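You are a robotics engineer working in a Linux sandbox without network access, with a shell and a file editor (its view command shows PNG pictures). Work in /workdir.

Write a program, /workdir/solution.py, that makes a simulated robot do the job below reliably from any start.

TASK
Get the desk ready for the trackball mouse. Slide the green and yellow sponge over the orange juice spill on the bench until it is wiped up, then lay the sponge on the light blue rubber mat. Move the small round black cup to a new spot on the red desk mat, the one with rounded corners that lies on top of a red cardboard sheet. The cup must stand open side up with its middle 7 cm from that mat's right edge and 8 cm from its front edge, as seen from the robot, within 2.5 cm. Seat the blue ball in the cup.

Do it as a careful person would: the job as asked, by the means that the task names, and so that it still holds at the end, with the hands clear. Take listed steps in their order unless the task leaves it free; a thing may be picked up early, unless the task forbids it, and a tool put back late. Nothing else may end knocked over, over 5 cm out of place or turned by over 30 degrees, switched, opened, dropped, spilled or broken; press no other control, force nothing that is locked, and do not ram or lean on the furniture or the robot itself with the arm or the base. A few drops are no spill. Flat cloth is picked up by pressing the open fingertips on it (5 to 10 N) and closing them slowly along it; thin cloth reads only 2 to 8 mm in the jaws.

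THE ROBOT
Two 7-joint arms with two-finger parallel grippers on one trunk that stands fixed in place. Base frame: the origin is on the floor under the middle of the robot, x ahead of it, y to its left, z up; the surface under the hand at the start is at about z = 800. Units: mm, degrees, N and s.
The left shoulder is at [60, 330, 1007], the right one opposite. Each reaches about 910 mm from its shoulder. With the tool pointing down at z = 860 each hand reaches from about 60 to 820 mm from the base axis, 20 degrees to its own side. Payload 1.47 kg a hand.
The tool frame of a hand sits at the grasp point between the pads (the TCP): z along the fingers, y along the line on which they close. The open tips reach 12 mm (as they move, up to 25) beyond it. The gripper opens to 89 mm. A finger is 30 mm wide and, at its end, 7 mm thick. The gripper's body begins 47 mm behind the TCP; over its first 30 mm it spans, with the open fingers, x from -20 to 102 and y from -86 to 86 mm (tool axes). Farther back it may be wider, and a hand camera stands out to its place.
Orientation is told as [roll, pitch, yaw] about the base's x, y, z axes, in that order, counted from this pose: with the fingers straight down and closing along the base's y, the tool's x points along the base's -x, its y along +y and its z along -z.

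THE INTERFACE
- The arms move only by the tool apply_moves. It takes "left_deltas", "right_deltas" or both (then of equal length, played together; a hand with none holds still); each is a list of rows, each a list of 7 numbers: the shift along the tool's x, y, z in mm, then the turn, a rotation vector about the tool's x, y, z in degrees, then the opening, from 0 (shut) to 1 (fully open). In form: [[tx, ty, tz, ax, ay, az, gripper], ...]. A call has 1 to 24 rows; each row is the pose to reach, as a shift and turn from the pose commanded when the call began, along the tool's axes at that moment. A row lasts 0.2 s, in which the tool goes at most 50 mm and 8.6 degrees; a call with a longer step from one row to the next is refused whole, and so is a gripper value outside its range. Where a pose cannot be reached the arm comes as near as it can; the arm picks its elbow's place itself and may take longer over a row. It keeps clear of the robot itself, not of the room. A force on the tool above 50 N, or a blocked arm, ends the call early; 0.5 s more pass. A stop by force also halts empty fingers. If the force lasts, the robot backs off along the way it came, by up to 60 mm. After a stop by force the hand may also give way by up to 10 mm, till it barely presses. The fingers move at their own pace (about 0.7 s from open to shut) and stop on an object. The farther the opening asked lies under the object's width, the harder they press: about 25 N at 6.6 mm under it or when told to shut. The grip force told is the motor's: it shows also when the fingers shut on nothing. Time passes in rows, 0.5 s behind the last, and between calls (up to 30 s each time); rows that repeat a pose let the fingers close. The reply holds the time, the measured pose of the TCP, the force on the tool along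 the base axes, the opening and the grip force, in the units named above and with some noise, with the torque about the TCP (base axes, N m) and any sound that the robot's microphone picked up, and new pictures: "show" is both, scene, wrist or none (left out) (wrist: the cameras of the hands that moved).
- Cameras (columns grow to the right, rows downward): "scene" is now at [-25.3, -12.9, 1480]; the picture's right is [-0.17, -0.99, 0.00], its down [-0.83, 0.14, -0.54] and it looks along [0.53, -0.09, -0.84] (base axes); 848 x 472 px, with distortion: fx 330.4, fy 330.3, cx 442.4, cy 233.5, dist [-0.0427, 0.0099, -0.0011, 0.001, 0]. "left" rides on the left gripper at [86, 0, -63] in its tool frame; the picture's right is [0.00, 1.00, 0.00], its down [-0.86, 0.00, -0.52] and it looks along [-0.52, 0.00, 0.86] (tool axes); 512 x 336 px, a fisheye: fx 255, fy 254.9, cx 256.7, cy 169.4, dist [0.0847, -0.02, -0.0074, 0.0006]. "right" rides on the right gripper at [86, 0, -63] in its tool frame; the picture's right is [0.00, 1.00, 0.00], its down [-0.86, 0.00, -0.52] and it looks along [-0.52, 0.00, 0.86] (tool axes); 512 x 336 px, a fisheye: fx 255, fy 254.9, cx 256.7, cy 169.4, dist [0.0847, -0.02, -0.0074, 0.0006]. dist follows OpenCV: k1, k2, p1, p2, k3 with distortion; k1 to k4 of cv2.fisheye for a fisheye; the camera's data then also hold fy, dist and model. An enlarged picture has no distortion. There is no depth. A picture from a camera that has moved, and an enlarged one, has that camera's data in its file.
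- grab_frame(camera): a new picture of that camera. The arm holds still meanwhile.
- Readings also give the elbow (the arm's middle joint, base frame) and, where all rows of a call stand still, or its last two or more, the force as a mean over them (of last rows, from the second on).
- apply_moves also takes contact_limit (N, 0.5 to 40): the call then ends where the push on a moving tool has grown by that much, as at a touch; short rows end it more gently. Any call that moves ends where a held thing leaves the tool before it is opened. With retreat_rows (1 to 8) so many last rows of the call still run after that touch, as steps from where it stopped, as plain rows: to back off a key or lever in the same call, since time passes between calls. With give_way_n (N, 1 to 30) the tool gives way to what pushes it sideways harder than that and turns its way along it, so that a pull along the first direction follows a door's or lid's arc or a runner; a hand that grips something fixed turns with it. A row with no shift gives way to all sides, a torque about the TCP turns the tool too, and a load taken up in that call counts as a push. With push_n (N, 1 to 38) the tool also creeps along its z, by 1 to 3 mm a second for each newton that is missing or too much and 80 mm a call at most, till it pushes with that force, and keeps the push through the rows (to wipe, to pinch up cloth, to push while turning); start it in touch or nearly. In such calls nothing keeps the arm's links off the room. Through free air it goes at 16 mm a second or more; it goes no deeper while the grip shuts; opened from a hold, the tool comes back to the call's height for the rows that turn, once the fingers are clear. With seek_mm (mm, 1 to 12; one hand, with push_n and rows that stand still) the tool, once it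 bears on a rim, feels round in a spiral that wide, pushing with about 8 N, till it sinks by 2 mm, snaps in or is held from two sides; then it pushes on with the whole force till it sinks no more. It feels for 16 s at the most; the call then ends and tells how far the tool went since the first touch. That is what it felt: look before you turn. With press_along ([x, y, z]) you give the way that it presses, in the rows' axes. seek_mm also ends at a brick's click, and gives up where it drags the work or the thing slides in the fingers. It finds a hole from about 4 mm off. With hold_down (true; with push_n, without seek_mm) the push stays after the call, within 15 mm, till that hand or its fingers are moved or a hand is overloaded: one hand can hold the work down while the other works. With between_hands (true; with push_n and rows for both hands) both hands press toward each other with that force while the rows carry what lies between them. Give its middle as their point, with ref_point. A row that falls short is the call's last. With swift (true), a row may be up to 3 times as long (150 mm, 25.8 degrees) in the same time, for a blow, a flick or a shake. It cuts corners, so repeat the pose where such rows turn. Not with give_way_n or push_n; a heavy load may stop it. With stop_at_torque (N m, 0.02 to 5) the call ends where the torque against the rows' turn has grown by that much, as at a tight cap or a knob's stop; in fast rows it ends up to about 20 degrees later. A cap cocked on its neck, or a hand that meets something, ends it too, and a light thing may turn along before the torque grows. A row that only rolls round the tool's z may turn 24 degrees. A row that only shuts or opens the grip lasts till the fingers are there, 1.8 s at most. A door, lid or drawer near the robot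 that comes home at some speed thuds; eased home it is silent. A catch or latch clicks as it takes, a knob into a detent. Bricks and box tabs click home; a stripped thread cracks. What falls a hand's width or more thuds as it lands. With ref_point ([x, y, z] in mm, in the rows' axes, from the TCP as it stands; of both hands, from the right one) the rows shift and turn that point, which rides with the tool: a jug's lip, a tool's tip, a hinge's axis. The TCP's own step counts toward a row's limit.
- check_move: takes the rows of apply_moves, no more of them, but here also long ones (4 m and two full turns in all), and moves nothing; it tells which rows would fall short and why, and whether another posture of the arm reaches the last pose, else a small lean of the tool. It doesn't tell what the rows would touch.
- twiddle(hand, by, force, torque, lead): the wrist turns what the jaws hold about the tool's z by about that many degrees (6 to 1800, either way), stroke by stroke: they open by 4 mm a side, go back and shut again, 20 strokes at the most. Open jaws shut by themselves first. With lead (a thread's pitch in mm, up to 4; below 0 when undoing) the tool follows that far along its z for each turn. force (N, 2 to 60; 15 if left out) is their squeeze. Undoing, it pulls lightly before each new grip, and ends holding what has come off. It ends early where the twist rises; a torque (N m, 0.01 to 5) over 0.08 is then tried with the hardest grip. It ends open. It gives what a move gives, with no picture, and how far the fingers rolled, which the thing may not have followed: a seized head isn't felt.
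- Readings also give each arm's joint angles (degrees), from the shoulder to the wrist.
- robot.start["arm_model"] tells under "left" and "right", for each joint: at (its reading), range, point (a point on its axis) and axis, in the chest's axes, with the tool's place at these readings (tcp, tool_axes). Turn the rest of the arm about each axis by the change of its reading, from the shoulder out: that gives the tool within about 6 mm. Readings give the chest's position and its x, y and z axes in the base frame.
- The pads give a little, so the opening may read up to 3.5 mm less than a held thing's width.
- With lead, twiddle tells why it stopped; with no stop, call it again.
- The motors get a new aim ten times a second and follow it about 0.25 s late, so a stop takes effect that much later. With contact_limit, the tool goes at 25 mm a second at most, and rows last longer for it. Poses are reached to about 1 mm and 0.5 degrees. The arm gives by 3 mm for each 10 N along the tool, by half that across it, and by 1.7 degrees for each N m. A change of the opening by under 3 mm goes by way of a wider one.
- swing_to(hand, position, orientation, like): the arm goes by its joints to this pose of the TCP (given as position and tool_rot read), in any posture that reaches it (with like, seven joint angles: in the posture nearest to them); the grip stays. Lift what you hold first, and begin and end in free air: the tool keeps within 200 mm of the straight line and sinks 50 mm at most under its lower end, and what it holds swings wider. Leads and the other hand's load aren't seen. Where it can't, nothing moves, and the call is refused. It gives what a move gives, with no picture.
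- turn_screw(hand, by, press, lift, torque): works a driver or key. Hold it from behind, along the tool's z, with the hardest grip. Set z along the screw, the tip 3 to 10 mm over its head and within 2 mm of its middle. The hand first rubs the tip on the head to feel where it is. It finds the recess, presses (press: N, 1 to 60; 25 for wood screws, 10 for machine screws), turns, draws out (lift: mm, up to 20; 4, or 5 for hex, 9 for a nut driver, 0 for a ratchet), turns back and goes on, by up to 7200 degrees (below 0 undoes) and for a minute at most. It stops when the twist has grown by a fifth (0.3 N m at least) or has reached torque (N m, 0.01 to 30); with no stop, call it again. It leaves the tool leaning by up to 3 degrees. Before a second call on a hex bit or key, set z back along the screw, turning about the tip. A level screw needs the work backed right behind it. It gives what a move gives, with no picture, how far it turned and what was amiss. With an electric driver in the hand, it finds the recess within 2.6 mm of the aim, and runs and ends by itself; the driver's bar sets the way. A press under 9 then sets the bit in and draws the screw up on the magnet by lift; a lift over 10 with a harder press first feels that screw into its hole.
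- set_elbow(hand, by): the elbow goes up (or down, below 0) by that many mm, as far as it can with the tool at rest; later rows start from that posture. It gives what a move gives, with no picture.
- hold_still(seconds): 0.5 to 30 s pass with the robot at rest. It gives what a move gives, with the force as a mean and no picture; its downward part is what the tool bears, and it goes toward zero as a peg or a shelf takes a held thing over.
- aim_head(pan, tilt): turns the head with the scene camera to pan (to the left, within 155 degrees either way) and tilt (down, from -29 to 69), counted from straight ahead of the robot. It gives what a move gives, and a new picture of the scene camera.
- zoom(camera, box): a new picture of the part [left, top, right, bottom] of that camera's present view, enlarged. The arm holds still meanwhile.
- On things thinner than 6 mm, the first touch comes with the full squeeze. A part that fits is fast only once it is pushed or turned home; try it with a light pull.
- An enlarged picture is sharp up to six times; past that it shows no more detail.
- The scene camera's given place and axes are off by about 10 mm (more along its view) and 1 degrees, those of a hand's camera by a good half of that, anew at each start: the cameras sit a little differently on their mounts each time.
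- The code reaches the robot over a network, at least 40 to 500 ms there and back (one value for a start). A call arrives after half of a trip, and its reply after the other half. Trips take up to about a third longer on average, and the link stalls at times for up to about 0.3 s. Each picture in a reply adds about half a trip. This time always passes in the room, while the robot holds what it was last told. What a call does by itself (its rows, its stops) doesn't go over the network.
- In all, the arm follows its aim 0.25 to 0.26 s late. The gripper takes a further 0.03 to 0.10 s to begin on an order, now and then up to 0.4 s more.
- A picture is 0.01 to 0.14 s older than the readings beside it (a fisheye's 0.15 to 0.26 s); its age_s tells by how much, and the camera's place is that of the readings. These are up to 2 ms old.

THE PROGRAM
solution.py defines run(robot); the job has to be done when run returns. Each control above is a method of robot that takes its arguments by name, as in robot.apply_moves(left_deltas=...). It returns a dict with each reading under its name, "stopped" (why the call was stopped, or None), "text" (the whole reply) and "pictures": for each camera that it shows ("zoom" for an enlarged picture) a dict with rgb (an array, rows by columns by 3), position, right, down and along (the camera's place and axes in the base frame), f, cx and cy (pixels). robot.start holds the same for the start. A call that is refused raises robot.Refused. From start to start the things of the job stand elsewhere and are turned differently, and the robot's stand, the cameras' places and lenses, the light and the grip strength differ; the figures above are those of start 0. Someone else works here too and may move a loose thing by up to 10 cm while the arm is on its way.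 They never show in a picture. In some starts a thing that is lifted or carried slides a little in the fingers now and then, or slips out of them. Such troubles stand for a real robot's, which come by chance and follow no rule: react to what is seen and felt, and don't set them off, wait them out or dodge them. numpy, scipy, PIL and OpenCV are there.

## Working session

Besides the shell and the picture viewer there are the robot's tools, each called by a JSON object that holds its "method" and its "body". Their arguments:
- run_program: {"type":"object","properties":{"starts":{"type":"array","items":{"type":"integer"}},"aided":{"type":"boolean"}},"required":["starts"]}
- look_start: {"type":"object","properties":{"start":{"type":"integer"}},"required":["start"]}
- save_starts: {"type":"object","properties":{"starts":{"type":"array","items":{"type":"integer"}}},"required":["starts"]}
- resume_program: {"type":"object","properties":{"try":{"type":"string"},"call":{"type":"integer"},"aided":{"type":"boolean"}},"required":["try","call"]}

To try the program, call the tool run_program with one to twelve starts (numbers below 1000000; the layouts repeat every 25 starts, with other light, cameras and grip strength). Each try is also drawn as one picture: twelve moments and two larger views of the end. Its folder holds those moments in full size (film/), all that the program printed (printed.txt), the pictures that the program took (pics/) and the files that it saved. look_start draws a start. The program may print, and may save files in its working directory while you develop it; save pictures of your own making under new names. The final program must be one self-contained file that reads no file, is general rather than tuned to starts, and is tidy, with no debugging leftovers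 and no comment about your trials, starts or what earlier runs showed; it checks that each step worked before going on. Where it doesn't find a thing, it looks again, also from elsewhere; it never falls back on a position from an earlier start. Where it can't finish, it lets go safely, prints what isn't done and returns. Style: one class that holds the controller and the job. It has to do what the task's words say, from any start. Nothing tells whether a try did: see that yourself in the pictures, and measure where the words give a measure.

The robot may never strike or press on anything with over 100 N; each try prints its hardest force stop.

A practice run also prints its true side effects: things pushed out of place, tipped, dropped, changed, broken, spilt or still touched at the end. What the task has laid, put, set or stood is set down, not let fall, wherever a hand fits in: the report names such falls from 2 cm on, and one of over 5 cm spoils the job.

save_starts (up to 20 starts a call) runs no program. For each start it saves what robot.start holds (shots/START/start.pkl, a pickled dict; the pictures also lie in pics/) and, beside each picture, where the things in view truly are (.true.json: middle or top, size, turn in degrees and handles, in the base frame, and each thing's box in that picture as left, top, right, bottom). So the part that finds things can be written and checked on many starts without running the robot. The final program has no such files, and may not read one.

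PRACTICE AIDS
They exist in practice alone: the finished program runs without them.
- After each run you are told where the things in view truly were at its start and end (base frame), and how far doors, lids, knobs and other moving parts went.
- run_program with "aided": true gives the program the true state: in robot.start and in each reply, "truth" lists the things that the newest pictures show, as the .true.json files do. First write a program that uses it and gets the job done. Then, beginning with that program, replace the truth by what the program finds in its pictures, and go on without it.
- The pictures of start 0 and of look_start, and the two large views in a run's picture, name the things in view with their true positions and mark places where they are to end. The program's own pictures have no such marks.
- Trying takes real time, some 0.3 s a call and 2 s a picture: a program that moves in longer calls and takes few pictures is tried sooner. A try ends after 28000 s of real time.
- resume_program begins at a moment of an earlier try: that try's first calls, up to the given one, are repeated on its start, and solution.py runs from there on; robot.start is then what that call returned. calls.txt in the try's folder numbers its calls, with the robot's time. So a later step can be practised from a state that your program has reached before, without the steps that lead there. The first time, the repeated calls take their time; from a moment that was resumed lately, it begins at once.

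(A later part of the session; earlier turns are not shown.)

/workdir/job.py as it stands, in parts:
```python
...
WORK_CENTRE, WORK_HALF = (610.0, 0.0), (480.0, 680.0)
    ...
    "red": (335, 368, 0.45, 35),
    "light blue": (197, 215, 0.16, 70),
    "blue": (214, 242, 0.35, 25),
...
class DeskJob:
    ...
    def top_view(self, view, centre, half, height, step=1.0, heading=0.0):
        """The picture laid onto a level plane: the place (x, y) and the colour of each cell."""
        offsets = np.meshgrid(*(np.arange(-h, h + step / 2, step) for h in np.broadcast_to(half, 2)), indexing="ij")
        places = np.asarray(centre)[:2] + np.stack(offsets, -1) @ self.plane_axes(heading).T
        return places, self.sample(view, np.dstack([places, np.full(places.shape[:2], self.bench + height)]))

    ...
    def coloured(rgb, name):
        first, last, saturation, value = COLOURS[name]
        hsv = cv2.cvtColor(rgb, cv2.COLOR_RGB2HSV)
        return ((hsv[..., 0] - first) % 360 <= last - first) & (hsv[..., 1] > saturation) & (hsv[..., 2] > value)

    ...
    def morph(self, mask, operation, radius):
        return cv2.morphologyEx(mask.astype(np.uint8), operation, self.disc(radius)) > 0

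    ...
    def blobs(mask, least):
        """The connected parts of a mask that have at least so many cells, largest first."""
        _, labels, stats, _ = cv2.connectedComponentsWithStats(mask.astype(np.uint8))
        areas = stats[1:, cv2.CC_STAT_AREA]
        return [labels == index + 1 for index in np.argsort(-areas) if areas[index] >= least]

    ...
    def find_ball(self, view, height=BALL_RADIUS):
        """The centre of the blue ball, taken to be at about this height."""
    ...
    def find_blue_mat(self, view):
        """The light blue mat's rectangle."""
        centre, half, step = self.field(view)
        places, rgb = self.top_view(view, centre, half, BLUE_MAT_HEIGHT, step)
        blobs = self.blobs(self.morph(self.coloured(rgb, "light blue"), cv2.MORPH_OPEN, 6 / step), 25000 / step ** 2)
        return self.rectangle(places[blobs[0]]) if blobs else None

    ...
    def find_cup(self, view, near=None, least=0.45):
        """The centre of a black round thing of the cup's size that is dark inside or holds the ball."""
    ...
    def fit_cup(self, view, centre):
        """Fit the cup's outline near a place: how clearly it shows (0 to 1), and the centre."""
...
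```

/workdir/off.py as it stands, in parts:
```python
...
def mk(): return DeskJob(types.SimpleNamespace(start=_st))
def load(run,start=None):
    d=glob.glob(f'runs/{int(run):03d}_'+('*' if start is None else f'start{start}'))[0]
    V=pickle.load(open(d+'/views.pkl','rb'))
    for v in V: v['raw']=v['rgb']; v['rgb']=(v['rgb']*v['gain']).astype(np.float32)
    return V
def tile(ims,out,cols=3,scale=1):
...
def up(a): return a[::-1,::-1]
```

```bash
cd /workdir && sed -n 318,650p job.py
```

```text
    def balance(self, camera, view, centre):
        """Set the camera's colour gains so that the bench comes out a grey of 100."""
        rgb = self.top_view(view, centre, (110, 200), 0, step=2)[1].reshape(-1, 3)
        rgb = rgb[rgb.min(1) > 0.7 * rgb.max(1) + 1]
        level = rgb.mean(1, keepdims=True)
        self.gain[camera] = self.gain[camera] * 100 / (np.median(rgb / level, 0) * np.median(level))

    def matches(self, views, centre, reach):
        """Pairs of places at which two views show the same speck of the bench top."""
        grains, usable, size = [], True, 16
        for view in views:
            places, rgb = self.top_view(view, centre, 120 + reach, 0)
            grey = rgb.mean(-1)
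            grains.append(cv2.GaussianBlur(grey, (0, 0), 1.2) - cv2.GaussianBlur(grey, (0, 0), 6))
            steep = norm(places - view["origin"][:2], axis=-1) < 1.5 * (view["origin"][2] - self.bench)
            smooth = cv2.blur(rgb, (5, 5))
            usable = usable & steep & (rgb.min(-1) > 0) & (smooth.min(-1) > 0.7 * smooth.max(-1)) & (grey > 25)
        usable = cv2.blur(usable.astype(np.float32), (2 * size + 1,) * 2) > 0.98
        pairs, span = [], size + reach
        for i, j in itertools.product(range(span, len(places) - span, 14), repeat=2):
            if not usable[i, j]:
                continue
            fit = cv2.matchTemplate(grains[1][i - span:i + span + 1, j - span:j + span + 1],
                                    grains[0][i - size:i + size + 1, j - size:j + size + 1], cv2.TM_CCOEFF_NORMED)
            a, b = np.unravel_index(fit.argmax(), fit.shape)
            if fit[a, b] > 0.65 and 0 < min(a, b) and max(a, b) < 2 * reach:
                peak = [(low - high) / (2 * (low - 2 * top + high) - 1e-9)
                        for low, top, high in (fit[a - 1:a + 2, b], fit[a, b - 1:b + 2])]
                pairs.append((places[i, j], places[i, j] + np.array([a, b]) + peak - reach))
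        return np.array(pairs).reshape(-1, 2, 2)

    def replaced(self, view, places, error, bench):
        """Where places seen on the bench would lie, had the camera this error and the bench this height."""
        origin, axes = self.corrected(view["origin"], view["axes"], error)
        rays = (np.c_[places, np.full(len(places), self.bench)] - view["origin"]) @ view["axes"] @ axes.T
        return origin[:2] + rays[:, :2] * (bench - origin[2]) / rays[:, 2:]

    @staticmethod
    def robust_fit(misfit, count):
        """The unknowns that make the misfits least, and the typical misfit that remains."""
        rough = least_squares(misfit, np.zeros(count), loss="soft_l1", f_scale=0.5)
        fine = least_squares(misfit, rough.x, loss="cauchy", f_scale=0.5)
        return fine.x, np.median(np.abs(fine.fun))

    def calibrate_hand(self, hand, centre):
        """Find how the hand's camera truly sits, from how the bench's grain shifts between views.

        Gives one of the views, corrected, and the bench's height; None if the views do not agree.
        """
        views = [self.look_at(hand, centre, distance, lean, turn) for distance, lean, turn in
                 ((290, 20, 0), (250, 0, 55), (250, -18, 0), (250, 0, -55))]
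        pairs = [(pair, self.matches(pair, centre, 24)) for pair in itertools.combinations(views, 2)]
        if sum(len(places) >= 15 for _, places in pairs) < 4:
            return None

        def misfit(unknowns):
            error, bench = unknowns[:6], self.bench + unknowns[6]
            gaps = [self.replaced(one, places[:, 0], error, bench) - self.replaced(other, places[:, 1], error, bench)
                    for (one, other), places in pairs]
            return np.r_[np.concatenate(gaps).ravel(), unknowns / [5, 5, 5, 0.7, 0.7, 0.7, 2]]

        unknowns, left_over = self.robust_fit(misfit, 7)
        if left_over > 0.8:
            return None
        self.balance(hand, views[0], centre)
        self.mount_error[hand] = unknowns[:6]
        return self.as_view(hand, views[0]), self.bench + unknowns[6]

    def calibrate(self):
        """Calibrate both hand cameras and the bench's height, then the head camera against them."""
        for hand in SIDE:
            self.park(hand)
        self.state = self.robot.aim_head(pan=0, tilt=50)
        references, heights = [], []
        for hand, side in SIDE.items():
            for centre in ((390, side * 190), (400, side * 60), (400, side * 300)):
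                result = self.calibrate_hand(hand, np.array(centre))
                if result is not None:
                    break
            else:
                raise RuntimeError(f"the {hand} camera could not be calibrated")
            references.append((result[0], centre))
            heights.append(result[1])
            self.park(hand)
        self.bench = np.mean(heights)
        scene = self.picture("scene", np.array([390, 0]), (150, 400))
        self.balance("scene", scene, (390, 0))
        places = np.concatenate([self.matches((view, scene), centre, 60) for view, centre in references])
        if len(places) < 20:
            raise RuntimeError("the head camera could not be calibrated")
        self.mount_error["scene"], _ = self.robust_fit(lambda error: np.r_[
            (self.replaced(scene, places[:, 1], error, self.bench) - places[:, 0]).ravel(),
            error / [10, 10, 10, 1, 1, 1]], 6)

    # -------------------------------------------------------- finding things

    def find_sponge(self, view):
        """The centre and lengthwise heading of the green top that has a yellow side under it."""
        centre, half, step = self.field(view)
        places, rgb = self.top_view(view, centre, half, SPONGE_HEIGHT - 2, step)
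        yellow, green = self.coloured(rgb, "yellow"), self.coloured(rgb, "green")
        hue = cv2.cvtColor(cv2.GaussianBlur(rgb, (0, 0), 2 / step), cv2.COLOR_RGB2HSV)[..., 0]
        for bluest in (360, 147, 144, 141, 138):  # narrower hues part it from other green things
            for blob in self.blobs(self.morph(green & (hue < bluest), cv2.MORPH_OPEN, 4 / step), 3000 / step ** 2):
                middle, length, width, heading = self.rectangle(places[blob])
                fringe = self.morph(blob, cv2.MORPH_DILATE, 14 / step) & ~ndimage.binary_fill_holes(blob)
                if (abs(length - SPONGE_LENGTH) < 14 and abs(width - SPONGE_WIDTH) < 14
                        and blob.sum() * step ** 2 > 0.8 * length * width and (yellow & fringe).sum() * step ** 2 > 60):
                    return middle, heading
        return None

    @staticmethod
    def field(view):
        """The centre, half size and cell size of the part of the bench that a view shows well."""
        if view.get("model") == "fisheye":
            along = view["axes"][:, 2]
            return (view["origin"] + along * (BENCH_Z - view["origin"][2]) / along[2])[:2], 260, 1.0
        return WORK_CENTRE, WORK_HALF, 2.0

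    def find_spill(self, view):
        """The places covered by the largest orange puddle within reach.

        A puddle is flat, so it shows no shading, and it has bare bench or the sponge around it.
        """
        centre, half, step = self.field(view)
        places, rgb = self.top_view(view, centre, half, 0, step)
        ground = (rgb.min(-1) > 0.75 * rgb.max(-1)) | self.coloured(rgb, "green") | self.coloured(rgb, "yellow")
        for blob in self.blobs(self.morph(self.coloured(rgb, "orange"), cv2.MORPH_CLOSE, 4 / step), 2000 / step ** 2):
            border = self.morph(blob, cv2.MORPH_DILATE, 16 / step) & ~self.morph(blob, cv2.MORPH_DILATE, 6 / step)
            dim, bright = np.percentile(rgb[blob][:, 0], (25, 75))
            distance = norm(places[blob].mean(0) - SHOULDER[:2])
            if dim > 0.8 * bright and ground[border].mean() > 0.7 and distance < WIPE_REACH:
                return places[blob]
        return None

    def wet_places(self):
        """Where juice, or a film of it, is still to be seen in and around the spill."""
        centre = self.spill.mean(0)
        half = np.abs(self.spill - centre).max() + 60
        places, rgb = self.top_view(self.picture("scene", centre, (half, half)), centre, half, 0)
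        others = self.coloured(rgb, "red") | self.coloured(rgb, "blue") | self.coloured(rgb, "green")
        bare = ~self.morph(self.morph(others, cv2.MORPH_OPEN, 2), cv2.MORPH_DILATE, 14) & (rgb.min(-1) > 0)
        smooth = cv2.GaussianBlur(rgb, (0, 0), 4)
        tint = (smooth[..., 0] - smooth[..., 1]) / (smooth.mean(-1) + 1)
        film = self.morph(tint - np.median(tint[bare]) > 0.022, cv2.MORPH_OPEN, 5)
        drops = self.morph(self.coloured(rgb, "orange"), cv2.MORPH_OPEN, 2)
        return places[(film | drops) & bare & (norm(places - centre, axis=-1) < half)]

    def find_ball(self, view, height=BALL_RADIUS):
        """The centre of the blue ball, taken to be at about this height."""
        centre, half, step = self.field(view)
        places, rgb = self.top_view(view, centre, half, height, step)
        blue = ndimage.binary_fill_holes(self.morph(self.coloured(rgb, "blue"), cv2.MORPH_CLOSE, 4 / step))
        for blob in self.blobs(blue, 400 / step ** 2):
            point = np.r_[places[blob].mean(0), self.bench + height]
            outline = self.ball_outline(view, point) if blob.sum() * step ** 2 < 2600 else None
            if outline is not None:
                ray, sine = outline
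                distance = (point[2] - view["origin"][2]) / ray[2]
                if 0.8 < sine * distance / BALL_RADIUS < 1.3:
                    return view["origin"] + distance * ray
        return None

    def ball_outline(self, view, guess):
        """The direction of a round blue outline near a point and the sine of its angular radius."""
        distance = norm(guess - view["origin"])
        ray = (guess - view["origin"]) / distance
        across = np.cross(ray, view["axes"][:, 1])
        across = np.array([across, np.cross(ray, across)]) / norm(across)
        step = 0.25
        offsets = np.stack(np.meshgrid(*[np.arange(-34, 34, step)] * 2, indexing="ij"), -1)
        blue = self.coloured(self.sample(view, guess + offsets @ across), "blue")
        blobs = self.blobs(self.morph(self.morph(blue, cv2.MORPH_OPEN, 3), cv2.MORPH_CLOSE, 10), 200 / step ** 2)
        if not blobs:
            return None
        solid = ndimage.binary_fill_holes(blobs[0])
        edge = offsets[solid & ~ndimage.binary_erosion(solid)]
        centre, radius = cv2.minEnclosingCircle(edge.astype(np.float32))
        circle = least_squares(lambda c: norm(edge - c[:2], axis=1) - c[2], [*centre, radius - 0.3],
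                               loss="cauchy", f_scale=0.4)
        if np.mean(np.abs(circle.fun) < 0.6 + distance / view["f"] / 2) < 0.5:
            return None
        ray = guess + circle.x[:2] @ across - view["origin"]
        return ray / norm(ray), circle.x[2] / np.hypot(circle.x[2], norm(ray))

    def find_blue_mat(self, view):
        """The light blue mat's rectangle."""
        centre, half, step = self.field(view)
        places, rgb = self.top_view(view, centre, half, BLUE_MAT_HEIGHT, step)
        blobs = self.blobs(self.morph(self.coloured(rgb, "light blue"), cv2.MORPH_OPEN, 6 / step), 25000 / step ** 2)
        return self.rectangle(places[blobs[0]]) if blobs else None

    def free_spot(self, mat):
        """The centre and heading for the sponge that leave it most room on the blue mat."""
        centre, length, width, heading = mat
        half = np.hypot(length, width) / 2
        view = self.picture("scene", centre, (half, half))
        best, bearing = None, self.bearing("left", centre)
        for turn in range(0, 180, 15):
            along = (heading + turn - bearing + 90) % 180 - 90 + bearing
            places, rgb = self.top_view(view, centre, half + 10, BLUE_MAT_HEIGHT, 2, along)
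            free = self.morph(self.coloured(rgb, "light blue"), cv2.MORPH_CLOSE, 1)
            room = ndimage.minimum_filter(2 * ndimage.distance_transform_edt(free),
                                          (int(SPONGE_LENGTH / 2), int(SPONGE_WIDTH / 2)))
            cell = np.unravel_index(room.argmax(), room.shape)
            score = room[cell] - abs(along - bearing) / 30
            if best is None or score > best[0]:
                best = score, room[cell], places[cell], along
        return best[2:] if best[1] > 0 else None

    def find_red_mat(self, view, near=None):
        """The front right corner of the desk mat and the heading of its right edge.

        The right edge is where the red ends; the front edge is the dark seam across the red
        where the mat lies on the cardboard.
        """
        centre, half, _ = self.field(view)
        places, rgb = self.top_view(view, centre, half, RED_MAT_HEIGHT)
        red = self.morph(self.coloured(rgb, "red"), cv2.MORPH_OPEN, 2)
        blobs = self.blobs(self.morph(red, cv2.MORPH_CLOSE, 4), 15000)
        if not blobs:
            return None
        rows = np.flatnonzero(blobs[0].any(1))
        columns = blobs[0][rows].argmax(1)
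        in_view = (columns > 4) & (rgb[rows, np.maximum(columns - 4, 0)].max(-1) > 0)
        rim = places[rows, columns][in_view]
        rim = rim[int(0.45 * len(rim)):int(0.9 * len(rim))]
        if len(rim) < 50:
            return None
        dx, dy, *point = cv2.fitLine(rim.astype(np.float32), cv2.DIST_L1, 0, 0.01, 0.01).ravel()
        heading = np.degrees(np.arctan(dy / dx))
        axes = self.plane_axes(heading)
        if np.median(np.abs((rim - point) @ axes[:, 1])) > 1.5:
            return None
        places, rgb = self.top_view(view, point + axes @ [-150, 250], (250, 250), RED_MAT_HEIGHT, heading=heading)
        red, value = self.coloured(rgb, "red"), cv2.blur(rgb[..., 0], (3, 1))
        beside = np.minimum(np.roll(value, 7, 0), np.roll(value, -7, 0))
        amid_red = np.all([np.roll(red, shift, 0) for shift in (-12, -7, 0, 7, 12)], axis=0)
        darkness = np.clip(1 - value / (beside + 1) - 0.05, 0, 0.2) * 5
        seam = ndimage.gaussian_filter1d((darkness * amid_red).sum(1), 1.5)
        if near is not None:
            seam[np.abs((places[:, 0] - near) @ axes[:, 0]) > 25] = 0
        row = seam.argmax()
        rival = seam[np.abs(np.arange(len(seam)) - row) > 10].max()
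        if seam[row] < max(10, 1.5 * rival):
            return None
        return places[row, 0], heading

    def find_cup(self, view, near=None, least=0.45):
        """The centre of a black round thing of the cup's size that is dark inside or holds the ball."""
        centre, half = (self.field(view)[0], 240) if near is None else (near, 50)
        places, rgb = self.top_view(view, centre, half, RED_MAT_HEIGHT + CUP_HEIGHT)
        ball = ndimage.binary_fill_holes(self.morph(self.coloured(rgb, "blue"), cv2.MORPH_CLOSE, 4))
        dark = ((rgb.max(-1) < 50) & (rgb.max(-1) > 0) | ball).astype(np.float32)
        inside = cv2.filter2D(dark, -1, self.disc(17) / self.disc(17).sum())
        around = cv2.filter2D(dark, -1, self.disc(32) / self.disc(32).sum())
        promise = np.where(inside > 0.85, inside - around, 0)
        peaks = np.argwhere((promise > 0.12) & (promise == ndimage.maximum_filter(promise, 21)))
        fits = [self.fit_cup(view, places[i, j]) for i, j in sorted(peaks, key=lambda cell: -promise[tuple(cell)])[:8]]
        score, centre = max(fits, key=lambda fit: fit[0], default=(0, None))
        return centre if score > least else None

    def fit_cup(self, view, centre):
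        """Fit the cup's outline near a place: how clearly it shows (0 to 1), and the centre."""
        angles = np.linspace(0, 2 * np.pi, 72, endpoint=False)
        outward = np.column_stack([np.cos(angles), np.sin(angles), 0 * angles])
        for reach, step, gap in ((14, 2.0, 2.5), (2.5, 0.5, 1.2)):
            shifts = np.array(list(itertools.product(np.arange(-reach, reach + 0.1, step), repeat=2)))
            centres = np.c_[centre + shifts, np.full(len(shifts), self.bench + RED_MAT_HEIGHT)]
            foot_shows = outward[:, :2] @ (view["origin"][:2] - centre) > CUP_RADIUS
            outline = centres[:, None] + CUP_RADIUS * outward + np.outer(~foot_shows, [0, 0, CUP_HEIGHT])
            inner, outer = (self.sample(view, outline + side * gap * outward).max(-1) + 8 for side in (-1, 1))
            scores = (np.clip(np.log(outer / inner), 0, 0.6) / 0.6 * (inner < 90)).mean(1)
            centre = centres[scores.argmax(), :2]
        return scores.max(), centre

    # ------------------------------------------------------------ the sponge

    def pick_sponge(self):
        """Take the sponge across its width and lift it."""
        seen = self.search("left", self.find_sponge, "sponge")
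        self.grip("left", FULL_OPENING)
        for attempt in range(4):
            centre, bearing = seen[0], self.bearing("left", seen[0])
            near = self.pose("left")[3] if attempt else bearing
            heading = (seen[1] - near + 90) % 180 - 90 + near
            hover = np.r_[centre, self.bench + 85, heading, 0]
            if not (self.move_exactly("left", hover) if attempt else self.travel("left", hover)):
                return False
            seen = self.find_sponge(self.picture("left"))
            if seen is None:
                return False
            if norm(seen[0] - centre) < 5 and abs((seen[1] - heading + 90) % 180 - 90) < 5:
                break
        else:
            return False
        if not self.feel("left", np.r_[seen[0], self.bench + SPONGE_HEIGHT, heading, 0]):
            return False
        self.grip("left", SPONGE_GRIP)
        self.move("left", self.at_height("left", self.bench + 70), speed=CARRY_SPEED)
        if not self.holding("left"):
            self.release("left")
        return self.holding("left")

    def carry_sponge(self, *stops):
        """Carry the sponge by way of stops (x, y, heading); False if it was lost."""
        height = self.bench + 70
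        path = [np.r_[x, y, height, heading, 0] for x, y, heading in stops]
        arrived = self.move("left", self.at_height("left", height), *path, speed=1.5 * CARRY_SPEED)
        return arrived and self.holding("left")

    def plan_strokes(self, wet, ball):
        """A heading and a zigzag that sweep the wet places with most to spare and keep off the ball."""
        sponge = np.array([SPONGE_LENGTH / 2, SPONGE_GRIP / 2])
        keep_off = np.array([SPONGE_LENGTH / 2, SPONGE_GRIP / 2 + 18]) + BALL_RADIUS + 10
        plans = []
        for turn in range(-90, 91, 15):
            heading = self.bearing("left", wet.mean(0)) + turn
            axes = self.plane_axes(heading)
            low, high = (wet @ axes).min(0), (wet @ axes).max(0)
            middle, half = (low + high) / 2, np.maximum((high - low) / 2 + [-22, 12], [8, 35])
            for axis in (0, 1):
                first, last = middle - half, middle + half
                if ball is not None:
                    obstacle = ball[:2] @ axes
                    if np.all(np.abs(obstacle - middle) < half + keep_off):
                        if obstacle[axis] > middle[axis]:
                            last[axis] = obstacle[axis] - keep_off[axis]
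                            first[axis] = min(first[axis], last[axis] - half[axis])
                        else:
                            first[axis] = obstacle[axis] + keep_off[axis]
                            last[axis] = max(last[axis], first[axis] + half[axis])
                spare = min(*(low - first + sponge), *(last + sponge - high))
```

```bash
cd /workdir && cat off.py pics.py summ.py; ls runs | tail -20; ls shots
```

```text
import pickle,json,types,time,glob,re,numpy as np,cv2
from job import *
np.set_printoptions(precision=1,suppress=True,linewidth=200)
_st=pickle.load(open('shots/0/start.pkl','rb'))
def mk(): return DeskJob(types.SimpleNamespace(start=_st))
def load(run,start=None):
    d=glob.glob(f'runs/{int(run):03d}_'+('*' if start is None else f'start{start}'))[0]
    V=pickle.load(open(d+'/views.pkl','rb'))
    for v in V: v['raw']=v['rgb']; v['rgb']=(v['rgb']*v['gain']).astype(np.float32)
    return V
def tile(ims,out,cols=3,scale=1):
    ims=[np.clip(i if i.ndim==3 else np.repeat(i[...,None]*(255 if i.dtype==bool else 1),3,-1),0,255).astype(np.uint8) for i in ims]
    if scale!=1: ims=[cv2.resize(i,None,fx=scale,fy=scale,interpolation=cv2.INTER_CUBIC if scale>1 else cv2.INTER_AREA) for i in ims]
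    w=max(i.shape[1] for i in ims); rows=[]
    for k in range(0,len(ims),cols):
        r=ims[k:k+cols]; h=max(i.shape[0] for i in r); R=np.zeros((h+2,(w+2)*cols,3),np.uint8)
        for n,i in enumerate(r): R[:i.shape[0],n*(w+2):n*(w+2)+i.shape[1]]=i
        rows.append(R)
    cv2.imwrite(out,np.vstack(rows)[:,:,::-1])
def up(a): return a[::-1,::-1]
from off import *
from PIL import Image
def pic(d,name):
    j=json.load(open(f'{d}/pics/{name}.json')); 
    p={k:(np.array(v) if isinstance(v,list) and k!='dist' else v) for k,v in j.items()}
    p['rgb']=np.array(Image.open(f'{d}/pics/{name}.png').convert('RGB'))
    return p
import sys,glob,re
for d in sorted(glob.glob(f'runs/{int(sys.argv[1]):03d}_*'),key=lambda d:int(d.split('start')[1])):
    L=open(d+'/log.txt').read().splitlines()
    ev=[]
    for l in L:
        m=re.match(r'\d+ v\d+ (wipe_spill|lay_sponge|move_cup|seat_ball|pick_sponge|pick_cup|pick_ball) -> (\S+)',l)
        if m: ev.append({'wipe_spill':'W','lay_sponge':'L','move_cup':'C','seat_ball':'B','pick_sponge':'ps','pick_cup':'pc','pick_ball':'pb'}[m[1]]+('-' if m[2] in('False','None') else '+'))
        m=re.match(r'\s+\d+ move (\w)\w+ \S+ -> False at \[[^,]+,[^,]+,([^,]+),.*w([\d.]+) g([\d.]+) (.*)',l)
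        if m: ev.append(f"[{m[1]}{m[2]}{'' if 'changed by' in m[5] else ' !!'+m[5][15:60]}]")
        m=re.search(r'held_ball -> \[.*,(.*)\] held',l)
        if m: ev.append('h'+m[1])
    print(d.split('start')[1],' '.join(ev))
010_start188
010_start219
011_start35
011_start46
011_start53
011_start66
011_start7
011_start80
012_start104658
012_start118734
012_start125060
012_start139911
012_start20350
012_start31876
012_start44127
012_start58203
012_start67429
012_start73555
012_start86981
012_start91232
0
1
10
11
12
13
14
15
16
17
18
19
2
20
21
22
23
24
3
4
5
6
7
8
9
```

```bash
cd /workdir && cat > mathue.py <<'E'
from off import *
S=pickle.load(open('scenes.pkl','rb')); j=mk()
rows=[]
for name,v in S:
    places,rgb=j.top_view(v,WORK_CENTRE,WORK_HALF,3,2.0)
    hsv=cv2.cvtColor(rgb,cv2.COLOR_RGB2HSV)
    b=j.blobs(j.morph(j.coloured(rgb,'light blue'),cv2.MORPH_OPEN,3),5000)[0]
    core=j.morph(b,cv2.MORPH_ERODE,3)
    h=hsv[core]
    ball=j.find_ball(v)
    bh=None
    if ball is not None:
        p,r=j.top_view(v,ball[:2],10,17,1.0); bh=np.percentile(cv2.cvtColor(r,cv2.COLOR_RGB2HSV).reshape(-1,3),(10,50,90),0)
    print(name,v['gain'].round(2).tolist(),'mat h',np.percentile(h[:,0],(1,50,99)).round(1),'s',(100*np.percentile(h[:,1],(1,50,99))).round(0),'v',np.percentile(h[:,2],(1,50,99)).round(0),j.find_blue_mat(v)[1:3].__repr__()[:0],np.round(j.find_blue_mat(v)[1:3]),'ball h',None if bh is None else (bh[:,0].round(0).tolist(),(100*bh[1,1]).round(0),bh[1,2].round(0)))
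E
python3 mathue.py
```

```text
007_start1 [1.05, 1.01, 1.04] mat h [205.8 207.3 213.7] s [25. 48. 56.] v [127. 154. 204.]  [304. 205.] ball h ([220.0, 222.0, 224.0], np.float64(58.0), np.float64(106.0))
007_start10 [0.95, 0.92, 0.93] mat h [205.3 206.7 213.2] s [27. 48. 55.] v [124. 149. 199.]  [300. 204.] ball h ([220.0, 222.0, 223.0], np.float64(56.0), np.float64(103.0))
007_start11 [1.16, 1.18, 1.24] mat h [206.1 207.9 211.4] s [32. 51. 56.] v [121. 149. 194.]  [305. 209.] ball h ([221.0, 222.0, 224.0], np.float64(56.0), np.float64(102.0))
007_start12 [1.22, 1.13, 1.17] mat h [205.2 207.  211.1] s [29. 50. 56.] v [123. 148. 194.]  [301. 202.] ball h ([220.0, 222.0, 224.0], np.float64(59.0), np.float64(106.0))
007_start2 [1.12, 1.08, 1.14] mat h [206.  207.4 211.4] s [34. 53. 56.] v [117. 144. 181.]  [307. 208.] ball h ([220.0, 222.0, 224.0], np.float64(56.0), np.float64(106.0))
007_start3 [1.08, 1.07, 1.12] mat h [205.7 208.2 212. ] s [27. 45. 56.] v [125. 157. 203.]  [304. 208.] ball h ([220.0, 222.0, 224.0], np.float64(55.0), np.float64(106.0))
007_start4 [1.1, 1.09, 1.17] mat h [206.2 208.1 212.9] s [30. 50. 56.] v [122. 152. 202.]  [307. 209.] ball h ([221.0, 222.0, 224.0], np.float64(56.0), np.float64(103.0))
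007_start5 [1.37, 1.28, 1.27] mat h [205.9 209.2 212.2] s [28. 41. 57.] v [131. 168. 206.]  [304. 208.] ball h ([219.0, 221.0, 223.0], np.float64(57.0), np.float64(112.0))
007_start6 [0.99, 0.94, 0.95] mat h [206.  207.2 212.5] s [29. 49. 56.] v [125. 152. 199.]  [302. 206.] ball h ([220.0, 222.0, 224.0], np.float64(57.0), np.float64(100.0))
007_start7 [1.24, 1.21, 1.29] mat h [205.7 208.2 212.3] s [27. 45. 56.] v [124. 161. 209.]  [303. 208.] ball h ([220.0, 222.0, 224.0], np.float64(58.0), np.float64(102.0))
007_start8 [1.23, 1.22, 1.25] mat h [205.8 207.7 211.5] s [33. 52. 57.] v [121. 149. 196.]  [306. 207.] ball h ([220.0, 222.0, 223.0], np.float64(59.0), np.float64(107.0))
007_start9 [1.08, 1.03, 1.04] mat h [205.6 207.1 213.2] s [27. 49. 57.] v [116. 144. 198.]  [302. 204.] ball h ([220.0, 222.0, 224.0], np.float64(56.0), np.float64(116.0))
008_start13 [1.18, 1.08, 1.07] mat h [206.  207.5 211.9] s [30. 50. 57.] v [119. 153. 199.]  [304. 206.] ball h ([220.0, 222.0, 225.0], np.float64(55.0), np.float64(103.0))
008_start14 [1.02, 1.0, 1.08] mat h [205.8 207.2 212. ] s [27. 49. 56.] v [122. 145. 187.]  [305. 208.] ball h ([221.0, 222.0, 224.0], np.float64(58.0), np.float64(101.0))
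008_start15 [1.14, 1.08, 1.13] mat h [205.9 207.8 213.2] s [26. 49. 56.] v [124. 150. 200.]  [308. 210.] ball h ([220.0, 221.0, 223.0], np.float64(60.0), np.float64(101.0))
008_start16 [1.04, 0.99, 0.98] mat h [206.  207.8 212.6] s [28. 46. 56.] v [128. 159. 204.]  [308. 211.] ball h ([220.0, 222.0, 223.0], np.float64(57.0), np.float64(101.0))
008_start17 [1.16, 1.11, 1.15] mat h [206.  207.5 213.3] s [28. 50. 56.] v [130. 156. 202.]  [304. 204.] ball h ([220.0, 222.0, 224.0], np.float64(59.0), np.float64(101.0))
008_start18 [1.26, 1.22, 1.37] mat h [206.2 208.1 213.9] s [30. 49. 57.] v [126. 157. 208.]  [302. 208.] ball h ([219.0, 222.0, 224.0], np.float64(58.0), np.float64(98.0))
008_start19 [1.14, 1.13, 1.19] mat h [205.9 208.3 212.2] s [27. 45. 56.] v [130. 163. 210.]  [310. 213.] ball h ([221.0, 222.0, 223.0], np.float64(59.0), np.float64(99.0))
008_start20 [1.12, 1.1, 1.17] mat h [206.4 208.  212.2] s [33. 52. 57.] v [123. 152. 199.]  [307. 206.] ball h ([220.0, 222.0, 223.0], np.float64(57.0), np.float64(109.0))
008_start21 [1.16, 1.1, 1.13] mat h [205.9 207.5 213. ] s [28. 50. 56.] v [122. 152. 201.]  [307. 208.] ball h ([220.0, 222.0, 224.0], np.float64(56.0), np.float64(103.0))
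008_start22 [1.09, 1.05, 1.09] mat h [205.8 207.6 211.7] s [28. 50. 56.] v [124. 148. 195.]  [304. 206.] ball h ([221.0, 222.0, 224.0], np.float64(58.0), np.float64(106.0))
008_start23 [1.16, 1.11, 1.15] mat h [205.6 207.9 211.9] s [26. 46. 56.] v [127. 157. 204.]  [306. 209.] ball h ([220.0, 222.0, 223.0], np.float64(59.0), np.float64(104.0))
008_start24 [1.06, 1.02, 1.09] mat h [206.3 207.5 211.4] s [33. 53. 56.] v [124. 147. 185.]  [302. 208.] ball h ([220.0, 222.0, 224.0], np.float64(57.0), np.float64(108.0))
009_start10023 [1.03, 1.02, 1.06] mat h [205.9 207.9 213.5] s [29. 47. 56.] v [126. 153. 197.]  [303. 206.] ball h ([220.0, 221.0, 223.0], np.float64(58.0), np.float64(109.0))
009_start1031 [1.29, 1.23, 1.3] mat h [205.9 207.9 212. ] s [32. 51. 57.] v [127. 154. 201.]  [303. 205.] ball h ([220.0, 222.0, 224.0], np.float64(60.0), np.float64(103.0))
009_start11105 [1.63, 1.55, 1.57] mat h [205.9 209.8 212.7] s [30. 42. 58.] v [135. 177. 218.]  [304. 206.] ball h ([219.0, 221.0, 224.0], np.float64(59.0), np.float64(108.0))
009_start12211 [1.12, 1.11, 1.2] mat h [205.7 207.8 212.2] s [28. 48. 55.] v [122. 155. 205.]  [304. 209.] ball h ([221.0, 222.0, 224.0], np.float64(55.0), np.float64(92.0))
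009_start2207 [1.09, 1.09, 1.17] mat h [206.  207.8 213.5] s [26. 44. 56.] v [124. 162. 211.]  [308. 211.] ball h ([221.0, 222.0, 224.0], np.float64(57.0), np.float64(100.0))
009_start3313 [1.26, 1.17, 1.17] mat h [205.9 207.6 212.3] s [28. 49. 57.] v [121. 152. 197.]  [304. 208.] ball h ([220.0, 222.0, 223.0], np.float64(60.0), np.float64(107.0))
009_start4419 [1.22, 1.15, 1.19] mat h [205.7 208.1 212.4] s [27. 45. 56.] v [127. 161. 209.]  [306. 208.] ball h ([220.0, 221.0, 223.0], np.float64(59.0), np.float64(99.0))
009_start5502 [0.94, 0.93, 1.0] mat h [206.2 207.5 211.5] s [33. 52. 55.] v [122. 146. 185.]  [298. 202.] ball h ([220.0, 222.0, 224.0], np.float64(54.0), np.float64(107.0))
009_start6610 [0.94, 0.92, 0.96] mat h [205.6 206.8 213.4] s [28. 50. 55.] v [128. 151. 201.]  [304. 206.] ball h ([219.0, 222.0, 223.0], np.float64(56.0), np.float64(107.0))
009_start7721 [1.04, 1.08, 1.13] mat h [205.7 207.2 210.2] s [33. 52. 56.] v [123. 145. 190.]  [306. 207.] ball h ([221.0, 222.0, 224.0], np.float64(54.0), np.float64(106.0))
009_start8803 [1.09, 1.08, 1.14] mat h [206.1 208.3 213.1] s [27. 46. 56.] v [129. 159. 207.]  [299. 201.] ball h ([220.0, 222.0, 223.0], np.float64(59.0), np.float64(104.0))
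009_start9916 [1.01, 0.95, 0.98] mat h [205.6 207.4 214.1] s [26. 44. 55.] v [130. 164. 213.]  [308. 208.] ball h ([220.0, 222.0, 224.0], np.float64(53.0), np.float64(100.0))
010_start10 [0.95, 0.92, 0.93] mat h [205.3 206.7 213.2] s [27. 48. 55.] v [124. 148. 199.]  [305. 206.] ball h ([220.0, 222.0, 223.0], np.float64(56.0), np.float64(103.0))
010_start101 [1.1, 1.08, 1.12] mat h [206.  207.5 213.8] s [27. 48. 56.] v [130. 160. 214.]  [313. 209.] ball h ([220.0, 222.0, 223.0], np.float64(58.0), np.float64(106.0))
010_start132 [1.32, 1.23, 1.26] mat h [206.1 208.4 213.5] s [26. 45. 57.] v [131. 166. 217.]  [305. 205.] ball h ([220.0, 222.0, 224.0], np.float64(57.0), np.float64(102.0))
010_start157 [1.24, 1.19, 1.26] mat h [205.5 208.  211.7] s [27. 46. 56.] v [130. 160. 207.]  [305. 206.] ball h ([220.0, 222.0, 224.0], np.float64(59.0), np.float64(100.0))
010_start188 [1.18, 1.14, 1.19] mat h [205.3 207.3 211.3] s [30. 49. 56.] v [123. 148. 194.]  [304. 206.] ball h ([220.0, 222.0, 223.0], np.float64(59.0), np.float64(104.0))
010_start219 [1.09, 1.06, 1.1] mat h [206.2 209.  212.5] s [27. 44. 56.] v [129. 163. 210.]  [307. 210.] ball h ([221.0, 222.0, 223.0], np.float64(55.0), np.float64(102.0))
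011_start35 [1.0, 0.96, 1.02] mat h [205.8 207.2 212.5] s [28. 50. 55.] v [126. 152. 200.]  [305. 209.] ball h ([220.0, 222.0, 224.0], np.float64(55.0), np.float64(101.0))
011_start46 [1.0, 0.96, 1.0] mat h [205.6 207.2 211. ] s [28. 49. 55.] v [119. 148. 191.]  [305. 206.] ball h ([221.0, 222.0, 223.0], np.float64(59.0), np.float64(110.0))
011_start53 [1.18, 1.13, 1.18] mat h [205.7 208.1 212. ] s [27. 46. 56.] v [126. 157. 203.]  [312. 212.] ball h ([221.0, 222.0, 225.0], np.float64(53.0), np.float64(107.0))
011_start66 [1.18, 1.15, 1.22] mat h [206.1 208.5 212.3] s [29. 47. 56.] v [136. 164. 209.]  [306. 208.] ball h ([220.0, 221.0, 223.0], np.float64(60.0), np.float64(97.0))
011_start7 [1.24, 1.21, 1.29] mat h [205.7 208.2 212.4] s [27. 45. 56.] v [128. 161. 208.]  [306. 208.] ball h ([221.0, 222.0, 224.0], np.float64(57.0), np.float64(98.0))
011_start80 [1.04, 0.96, 0.97] mat h [206.1 208.5 213.4] s [28. 40. 55.] v [132. 168. 205.]  [303. 205.] ball h ([219.0, 221.0, 223.0], np.float64(57.0), np.float64(112.0))
012_start104658 [1.14, 1.12, 1.18] mat h [206.1 207.7 212.6] s [29. 51. 56.] v [127. 154. 203.]  [304. 206.] ball h ([220.0, 222.0, 224.0], np.float64(57.0), np.float64(101.0))
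012_start118734 [1.19, 1.12, 1.18] mat h [206.  207.8 211.7] s [31. 51. 57.] v [118. 148. 197.]  [306. 208.] ball h ([219.0, 222.0, 224.0], np.float64(59.0), np.float64(103.0))
012_start125060 [1.17, 1.11, 1.16] mat h [205.6 207.3 211.6] s [28. 50. 56.] v [122. 149. 198.]  [310. 210.] ball h ([220.0, 222.0, 224.0], np.float64(58.0), np.float64(104.0))
012_start139911 [1.22, 1.16, 1.2] mat h [206.  208.2 213.4] s [26. 48. 56.] v [120. 159. 210.]  [311. 213.] ball h ([221.0, 222.0, 224.0], np.float64(55.0), np.float64(95.0))
012_start20350 [1.19, 1.13, 1.12] mat h [205.7 208.1 211.8] s [29. 48. 56.] v [126. 156. 204.]  [306. 208.] ball h ([220.0, 222.0, 223.0], np.float64(56.0), np.float64(111.0))
012_start31876 [1.18, 1.17, 1.19] mat h [205.9 208.2 212.8] s [27. 48. 56.] v [126. 153. 205.]  [296. 200.] ball h ([221.0, 222.0, 224.0], np.float64(57.0), np.float64(102.0))
012_start44127 [1.17, 1.13, 1.17] mat h [205.9 207.6 211.1] s [32. 51. 56.] v [118. 147. 187.]  [310. 212.] ball h ([221.0, 222.0, 224.0], np.float64(54.0), np.float64(110.0))
012_start58203 [1.2, 1.15, 1.19] mat h [206.1 208.2 212.6] s [29. 48. 57.] v [127. 157. 206.]  [304. 206.] ball h ([219.0, 221.0, 223.0], np.float64(58.0), np.float64(106.0))
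012_start67429 [1.04, 1.01, 1.08] mat h [205.9 207.4 213.9] s [25. 48. 56.] v [120. 150. 198.]  [307. 211.] ball h ([221.0, 222.0, 224.0], np.float64(57.0), np.float64(108.0))
012_start73555 [1.15, 1.13, 1.18] mat h [205.9 208.7 212.2] s [26. 40. 55.] v [133. 169. 210.]  [307. 207.] ball h ([220.0, 222.0, 224.0], np.float64(56.0), np.float64(111.0))
012_start86981 [1.14, 1.09, 1.11] mat h [205.8 207.7 211.2] s [28. 49. 56.] v [118. 150. 193.]  [318. 216.] ball h ([221.0, 222.0, 223.0], np.float64(57.0), np.float64(110.0))
012_start91232 [1.22, 1.21, 1.27] mat h [205.8 208.  212. ] s [27. 47. 56.] v [126. 160. 208.]  [316. 214.] ball h ([221.0, 222.0, 223.0], np.float64(59.0), np.float64(105.0))
```

```bash
cd /workdir && cp job.py job_pre13.py && sed -i 's/"light blue": (197, 215, 0.16, 70)/"light blue": (197, 221, 0.16, 70)/' job.py && time python3 stress.py 7,8,9 'blue_mat|free_spot'
python3 - <<'E'
import pickle
R=pickle.load(open('/workdir/stress.pkl','rb'))
print([r for r in R if r[3]!='ok'][:40])
E
```

```text
find_blue_mat 40 {'G-:off': 2}
free_spot 36 {'G-:WRONG': 1}
[('009_start9916', 'find_blue_mat', 'G-', 'off', 10), ('009_start9916', 'free_spot', 'G-', 'WRONG', 18), ('009_start9916', 'find_blue_mat', 'G-', 'off', 21)]
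real	0m30.015s
user	0m52.518s
sys	0m5.321s
```

```bash
cd /workdir && cat > cupval.py <<'E'
from off import *
j=mk()
def nums(s): return np.array([float(x) for x in re.findall(r'-?\d+\.?\d*',s)])
out=[]
for d in sorted(glob.glob('runs/00[789]_*')):
    try: L=open(d+'/log.txt').read()
    except: L=open(d+'/printed.txt').read()
    V=pickle.load(open(d+'/views.pkl','rb')); s=''; seen=set()
    for l in L.splitlines():
        m=re.match(r'\d+ v(\d+) find_cup -> (\S+)',l)
        if not m or m[2]=='None' or int(m[1]) in seen: continue
        seen.add(int(m[1]))
        v=V[int(m[1])]; v={**v,'rgb':(v['rgb']*v['gain']).astype(np.float32)}; c=nums(m[2])[:2]
        p,rgb=j.top_view(v,c,20,27); ins=np.linalg.norm(p-c,axis=-1)<17
        val=rgb.max(-1)[ins]; blue=j.coloured(rgb,'blue')[ins].mean()
        if blue>.3: continue
        if len(seen)<=5: s+=f" |{np.percentile(val,50):.0f}/{np.percentile(val,85):.0f} s{j.fit_cup(v,c)[0]:.2f}"
    print(d[5:],s)
E
python3 cupval.py
```

```text
007_start1  |10/18 s0.70 |11/22 s0.85 |6/10 s0.67 |9/20 s0.92 |8/20 s0.91
007_start10  |11/21 s0.70 |13/25 s0.83 |7/11 s0.57 |8/20 s0.92 |7/19 s0.90
007_start11  |9/17 s0.74 |11/23 s0.80 |6/11 s0.73 |15/31 s0.76 |14/29 s0.83
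007_start12  |8/17 s0.65 |9/20 s0.73 |5/9 s0.60 |11/26 s0.78 |11/26 s0.81
007_start2  |9/17 s0.74 |9/20 s0.81 |4/8 s0.76 |11/24 s0.94 |8/21 s0.92
007_start3  |9/17 s0.66 |9/20 s0.81 |6/11 s0.65 |10/24 s0.84 |9/22 s0.89
007_start4  |10/19 s0.64 |13/26 s0.80 |6/9 s0.64 |11/25 s0.92 |10/23 s0.92
007_start5  |9/17 s0.72 |10/23 s0.82 |5/8 s0.79 |12/25 s0.93 |11/25 s0.92
007_start6  |11/21 s0.72 |16/29 s0.77 |8/13 s0.68 |9/22 s0.93 |9/21 s0.90
007_start7  |9/20 s0.73 |11/26 s0.84 |5/8 s0.79 |9/22 s0.94 |11/26 s0.88
007_start8  |11/21 s0.57 |12/24 s0.83 |5/9 s0.64 |11/26 s0.88 |11/24 s0.92
007_start9  |11/19 s0.73 |15/27 s0.86 |9/14 s0.75 |7/17 s0.93 |8/19 s0.95
008_start13  |10/19 s0.65 |10/23 s0.80 |7/12 s0.55 |8/20 s0.90 |7/19 s0.89
008_start14  |12/21 s0.63 |11/23 s0.79 |6/10 s0.63 |7/16 s0.88 |7/18 s0.89
008_start15  |9/18 s0.64 |11/23 s0.80 |5/9 s0.69 |11/26 s0.75 |9/23 s0.87
008_start16  |9/18 s0.68 |9/21 s0.78 |5/9 s0.67 |6/16 s0.91 |7/18 s0.89
008_start17  |10/20 s0.67 |9/19 s0.87 |7/11 s0.63 |6/17 s0.93 |5/15 s0.93
008_start18  |11/20 s0.74 |12/23 s0.83 |6/10 s0.75 |7/18 s0.90 |8/19 s0.90
008_start19  |10/20 s0.65 |9/22 s0.86 |6/11 s0.76 |8/22 s0.91 |7/19 s0.93
008_start20  |10/19 s0.64 |13/26 s0.75 |7/17 s0.52 |9/21 s0.91 |8/20 s0.90
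008_start21  |11/20 s0.69 |12/24 s0.83 |7/12 s0.63 |8/19 s0.94 |10/23 s0.93
008_start22  |9/20 s0.69 |8/21 s0.81 |4/7 s0.75 |10/25 s0.92 |10/25 s0.90
008_start23  |11/22 s0.62 |11/24 s0.79 |6/11 s0.73 |8/20 s0.92 |7/20 s0.93
008_start24  |11/20 s0.68 |12/25 s0.78 |7/12 s0.73 |8/21 s0.91 |10/26 s0.90
009_start10023  |11/19 s0.73 |12/24 s0.83 |7/12 s0.72 |7/17 s0.93 |8/18 s0.94
009_start1031  |10/18 s0.68 |9/21 s0.83 |4/8 s0.74 |10/25 s0.92 |11/26 s0.86
009_start11105  |9/20 s0.57 |7/19 s0.80 |5/9 s0.58 |11/25 s0.80 |11/26 s0.70
009_start12211  |11/21 s0.64 |11/24 s0.83 |6/12 s0.81 |11/25 s0.92 |12/26 s0.88
009_start2207  |10/21 s0.63 |13/27 s0.81 |6/10 s0.69 |9/23 s0.91 |8/21 s0.92
009_start3313  |13/21 s0.61 |11/21 s0.83 |8/12 s0.67 |8/18 s0.94 |9/20 s0.94
009_start4419  |10/20 s0.57 |10/23 s0.82 |6/10 s0.67 |8/21 s0.91 |7/20 s0.90
009_start5502  |10/21 s0.57 |12/26 s0.73 |6/12 s0.61 |9/23 s0.86 |9/22 s0.86
009_start6610  |9/18 s0.65 |12/24 s0.75 |6/10 s0.72 |9/21 s0.88 |8/19 s0.88
009_start7721  |11/20 s0.69 |12/26 s0.73 |7/12 s0.62 |12/28 s0.84 |15/30 s0.76
009_start8803  |12/21 s0.60 |11/23 s0.82 |7/12 s0.59 |8/21 s0.94 |10/23 s0.91
009_start9916  |11/22 s0.54 |16/28 s0.67 |9/18 s0.49 |10/22 s0.80 |10/22 s0.78
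```

```bash
cd /workdir && time python3 stress.py 7,8,9 'cup_above|cup_hover|cup_deliver'
python3 - <<'E'
import pickle
R=pickle.load(open('/workdir/stress.pkl','rb'))
print([r for r in R if r[3]!='ok'][:40])
E
```

```text
cup_above 80 {'light:miss': 10, 'light:off': 6, 'gam-:off': 4, 'gam-:miss': 1, 'blur:off': 2, 'sat-:off': 1, 'R-:off': 1, 'gam+:off': 1, 'R+:off': 1, 'sat+:off': 1}
cup_hover 36 {'gam-:off': 2, 'dark:off': 1, 'light:off': 1, 'sat+:off': 1, 'light:WRONG': 1}
cup_deliver 36 {'light:off': 2}
[('007_start11', 'cup_above', 'light', 'miss', 27), ('007_start12', 'cup_hover', 'gam-', 'off', 26), ('007_start12', 'cup_above', 'light', 'miss', 27), ('007_start3', 'cup_above', 'light', 'off', 24), ('007_start3', 'cup_above', 'light', 'miss', 27), ('007_start7', 'cup_above', 'light', 'off', 24), ('007_start8', 'cup_above', 'light', 'miss', 27), ('008_start14', 'cup_above', 'light', 'off', 25), ('008_start14', 'cup_above', 'gam-', 'off', 25), ('008_start15', 'cup_above', 'light', 'off', 25), ('008_start15', 'cup_above', 'gam-', 'off', 25), ('008_start15', 'cup_above', 'light', 'miss', 29), ('008_start15', 'cup_above', 'gam-', 'miss', 29), ('008_start20', 'cup_hover', 'dark', 'off', 27), ('008_start20', 'cup_deliver', 'light', 'off', 37), ('008_start22', 'cup_above', 'light', 'miss', 29), ('008_start22', 'cup_above', 'light', 'miss', 30), ('008_start23', 'cup_above', 'light', 'off', 24), ('009_start11105', 'cup_hover', 'light', 'off', 27), ('009_start11105', 'cup_hover', 'gam-', 'off', 27), ('009_start11105', 'cup_hover', 'sat+', 'off', 27), ('009_start11105', 'cup_above', 'light', 'miss', 29), ('009_start12211', 'cup_above', 'gam-', 'off', 25), ('009_start3313', 'cup_above', 'blur', 'off', 25), ('009_start4419', 'cup_above', 'sat-', 'off', 24), ('009_start5502', 'cup_above',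 'R-', 'off', 25), ('009_start5502', 'cup_above', 'gam+', 'off', 25), ('009_start7721', 'cup_above', 'light', 'miss', 29), ('009_start8803', 'cup_above', 'R+', 'off', 25), ('009_start8803', 'cup_above', 'light', 'off', 25), ('009_start8803', 'cup_above', 'gam-', 'off', 25), ('009_start8803', 'cup_above', 'sat+', 'off', 25), ('009_start8803', 'cup_above', 'blur', 'off', 25), ('009_start8803', 'cup_hover', 'light', 'WRONG', 27), ('009_start9916', 'cup_above', 'light', 'miss', 28), ('009_start9916', 'cup_deliver', 'light', 'off', 36)]
real	1m19.149s
user	2m30.607s
sys	0m5.975s
```

```bash
cd /workdir && cat > cupsee.py <<'E'
from off import *
j=mk()
def nums(s): return np.array([float(x) for x in re.findall(r'-?\d+\.?\d*',s)])
ims=[]
for d,k in [('007_start11',27),('008_start15',29),('008_start22',29),('009_start11105',29),('009_start8803',27),('009_start8803',25),('008_start14',25),('007_start12',26)]:
    d='runs/'+d
    try: L=open(d+'/log.txt').read()
    except: L=open(d+'/printed.txt').read()
    V=pickle.load(open(d+'/views.pkl','rb'))
    c=[nums(m[1])[:2] for m in re.finditer(rf'\d+ v{k} find_cup -> (\S+)',L)][-1]
    v=V[k]; v={**v,'rgb':(v['rgb']*v['gain']).astype(np.float32)}
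    p,rgb=j.top_view(v,c,50,27,.4)
    v2={**v,'rgb':v['rgb']*1.25}
    print(d,k,c,v['origin'],'fit',j.fit_cup(v,c),j.fit_cup(v2,c),'find',j.find_cup(v2),j.find_cup(v2,c,.3))
    ims.append(up(rgb)*1.6)
tile(ims,'t.png',4)
E
python3 cupsee.py
```

```text
runs/007_start11 27 [ 742.7 -323.4] [ 772.7 -324.9 1038.7] fit (np.float32(0.75576985), array([ 742.7, -323.4])) (np.float32(0.45339748), array([ 744.7, -321.4])) find [ 744.7 -322.4] [ 739.7 -324.4]
runs/008_start15 29 [ 693.3 -321.7] [ 726.5 -319.8 1034.4] fit (np.float32(0.74636817), array([ 693.3, -321.7])) (np.float32(0.49459255), array([ 694.3, -320.7])) find [ 694.8 -320.2] [ 694.3 -320.7]
runs/008_start22 29 [ 694.2 -320.5] [ 716.9 -316.6 1037.2] fit (np.float32(0.92362), array([ 694.2, -320.5])) (np.float32(0.57375115), array([ 694.2, -320. ])) find [ 694.2 -320. ] [ 694.2 -320. ]
runs/009_start11105 29 [ 693.8 -421.9] [ 721.8 -430.3 1027.7] fit (np.float32(0.79543424), array([ 693.8, -421.9])) (np.float32(0.48458707), array([ 695.8, -424.4])) find [ 695.8 -424.4] [ 695.8 -424.4]
runs/009_start8803 27 [ 693.  -185.2] [ 780.7 -177.8  921.8] fit (np.float32(0.5939723), array([ 693. , -185.2])) (np.float32(0.5070584), array([ 692.5, -185.2])) find [ 692.5 -185.4] [ 675.5 -187.2]
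runs/009_start8803 25 [ 692.5 -184.2] [ 735.9 -231.5 1035.6] fit (np.float32(0.6013234), array([ 692.5, -184.2])) (np.float32(0.5190251), array([ 695. , -186.7])) find [ 695.  -187.2] [ 695.  -187.2]
runs/008_start14 25 [ 692.3 -135.4] [ 730.5 -185.4 1032.8] fit (np.float32(0.62850136), array([ 692.3, -135.4])) (np.float32(0.5436717), array([ 694.3, -137.9])) find [ 694.3 -137.9] [ 694.3 -137.9]
runs/007_start12 26 [ 692.9 -135. ] [ 775.7 -132.4  920.7] fit (np.float32(0.60010636), array([ 692.9, -135. ])) (np.float32(0.54565465), array([ 692.9, -134.5])) find [ 697.2 -135. ] [ 692.9 -134.5]
```

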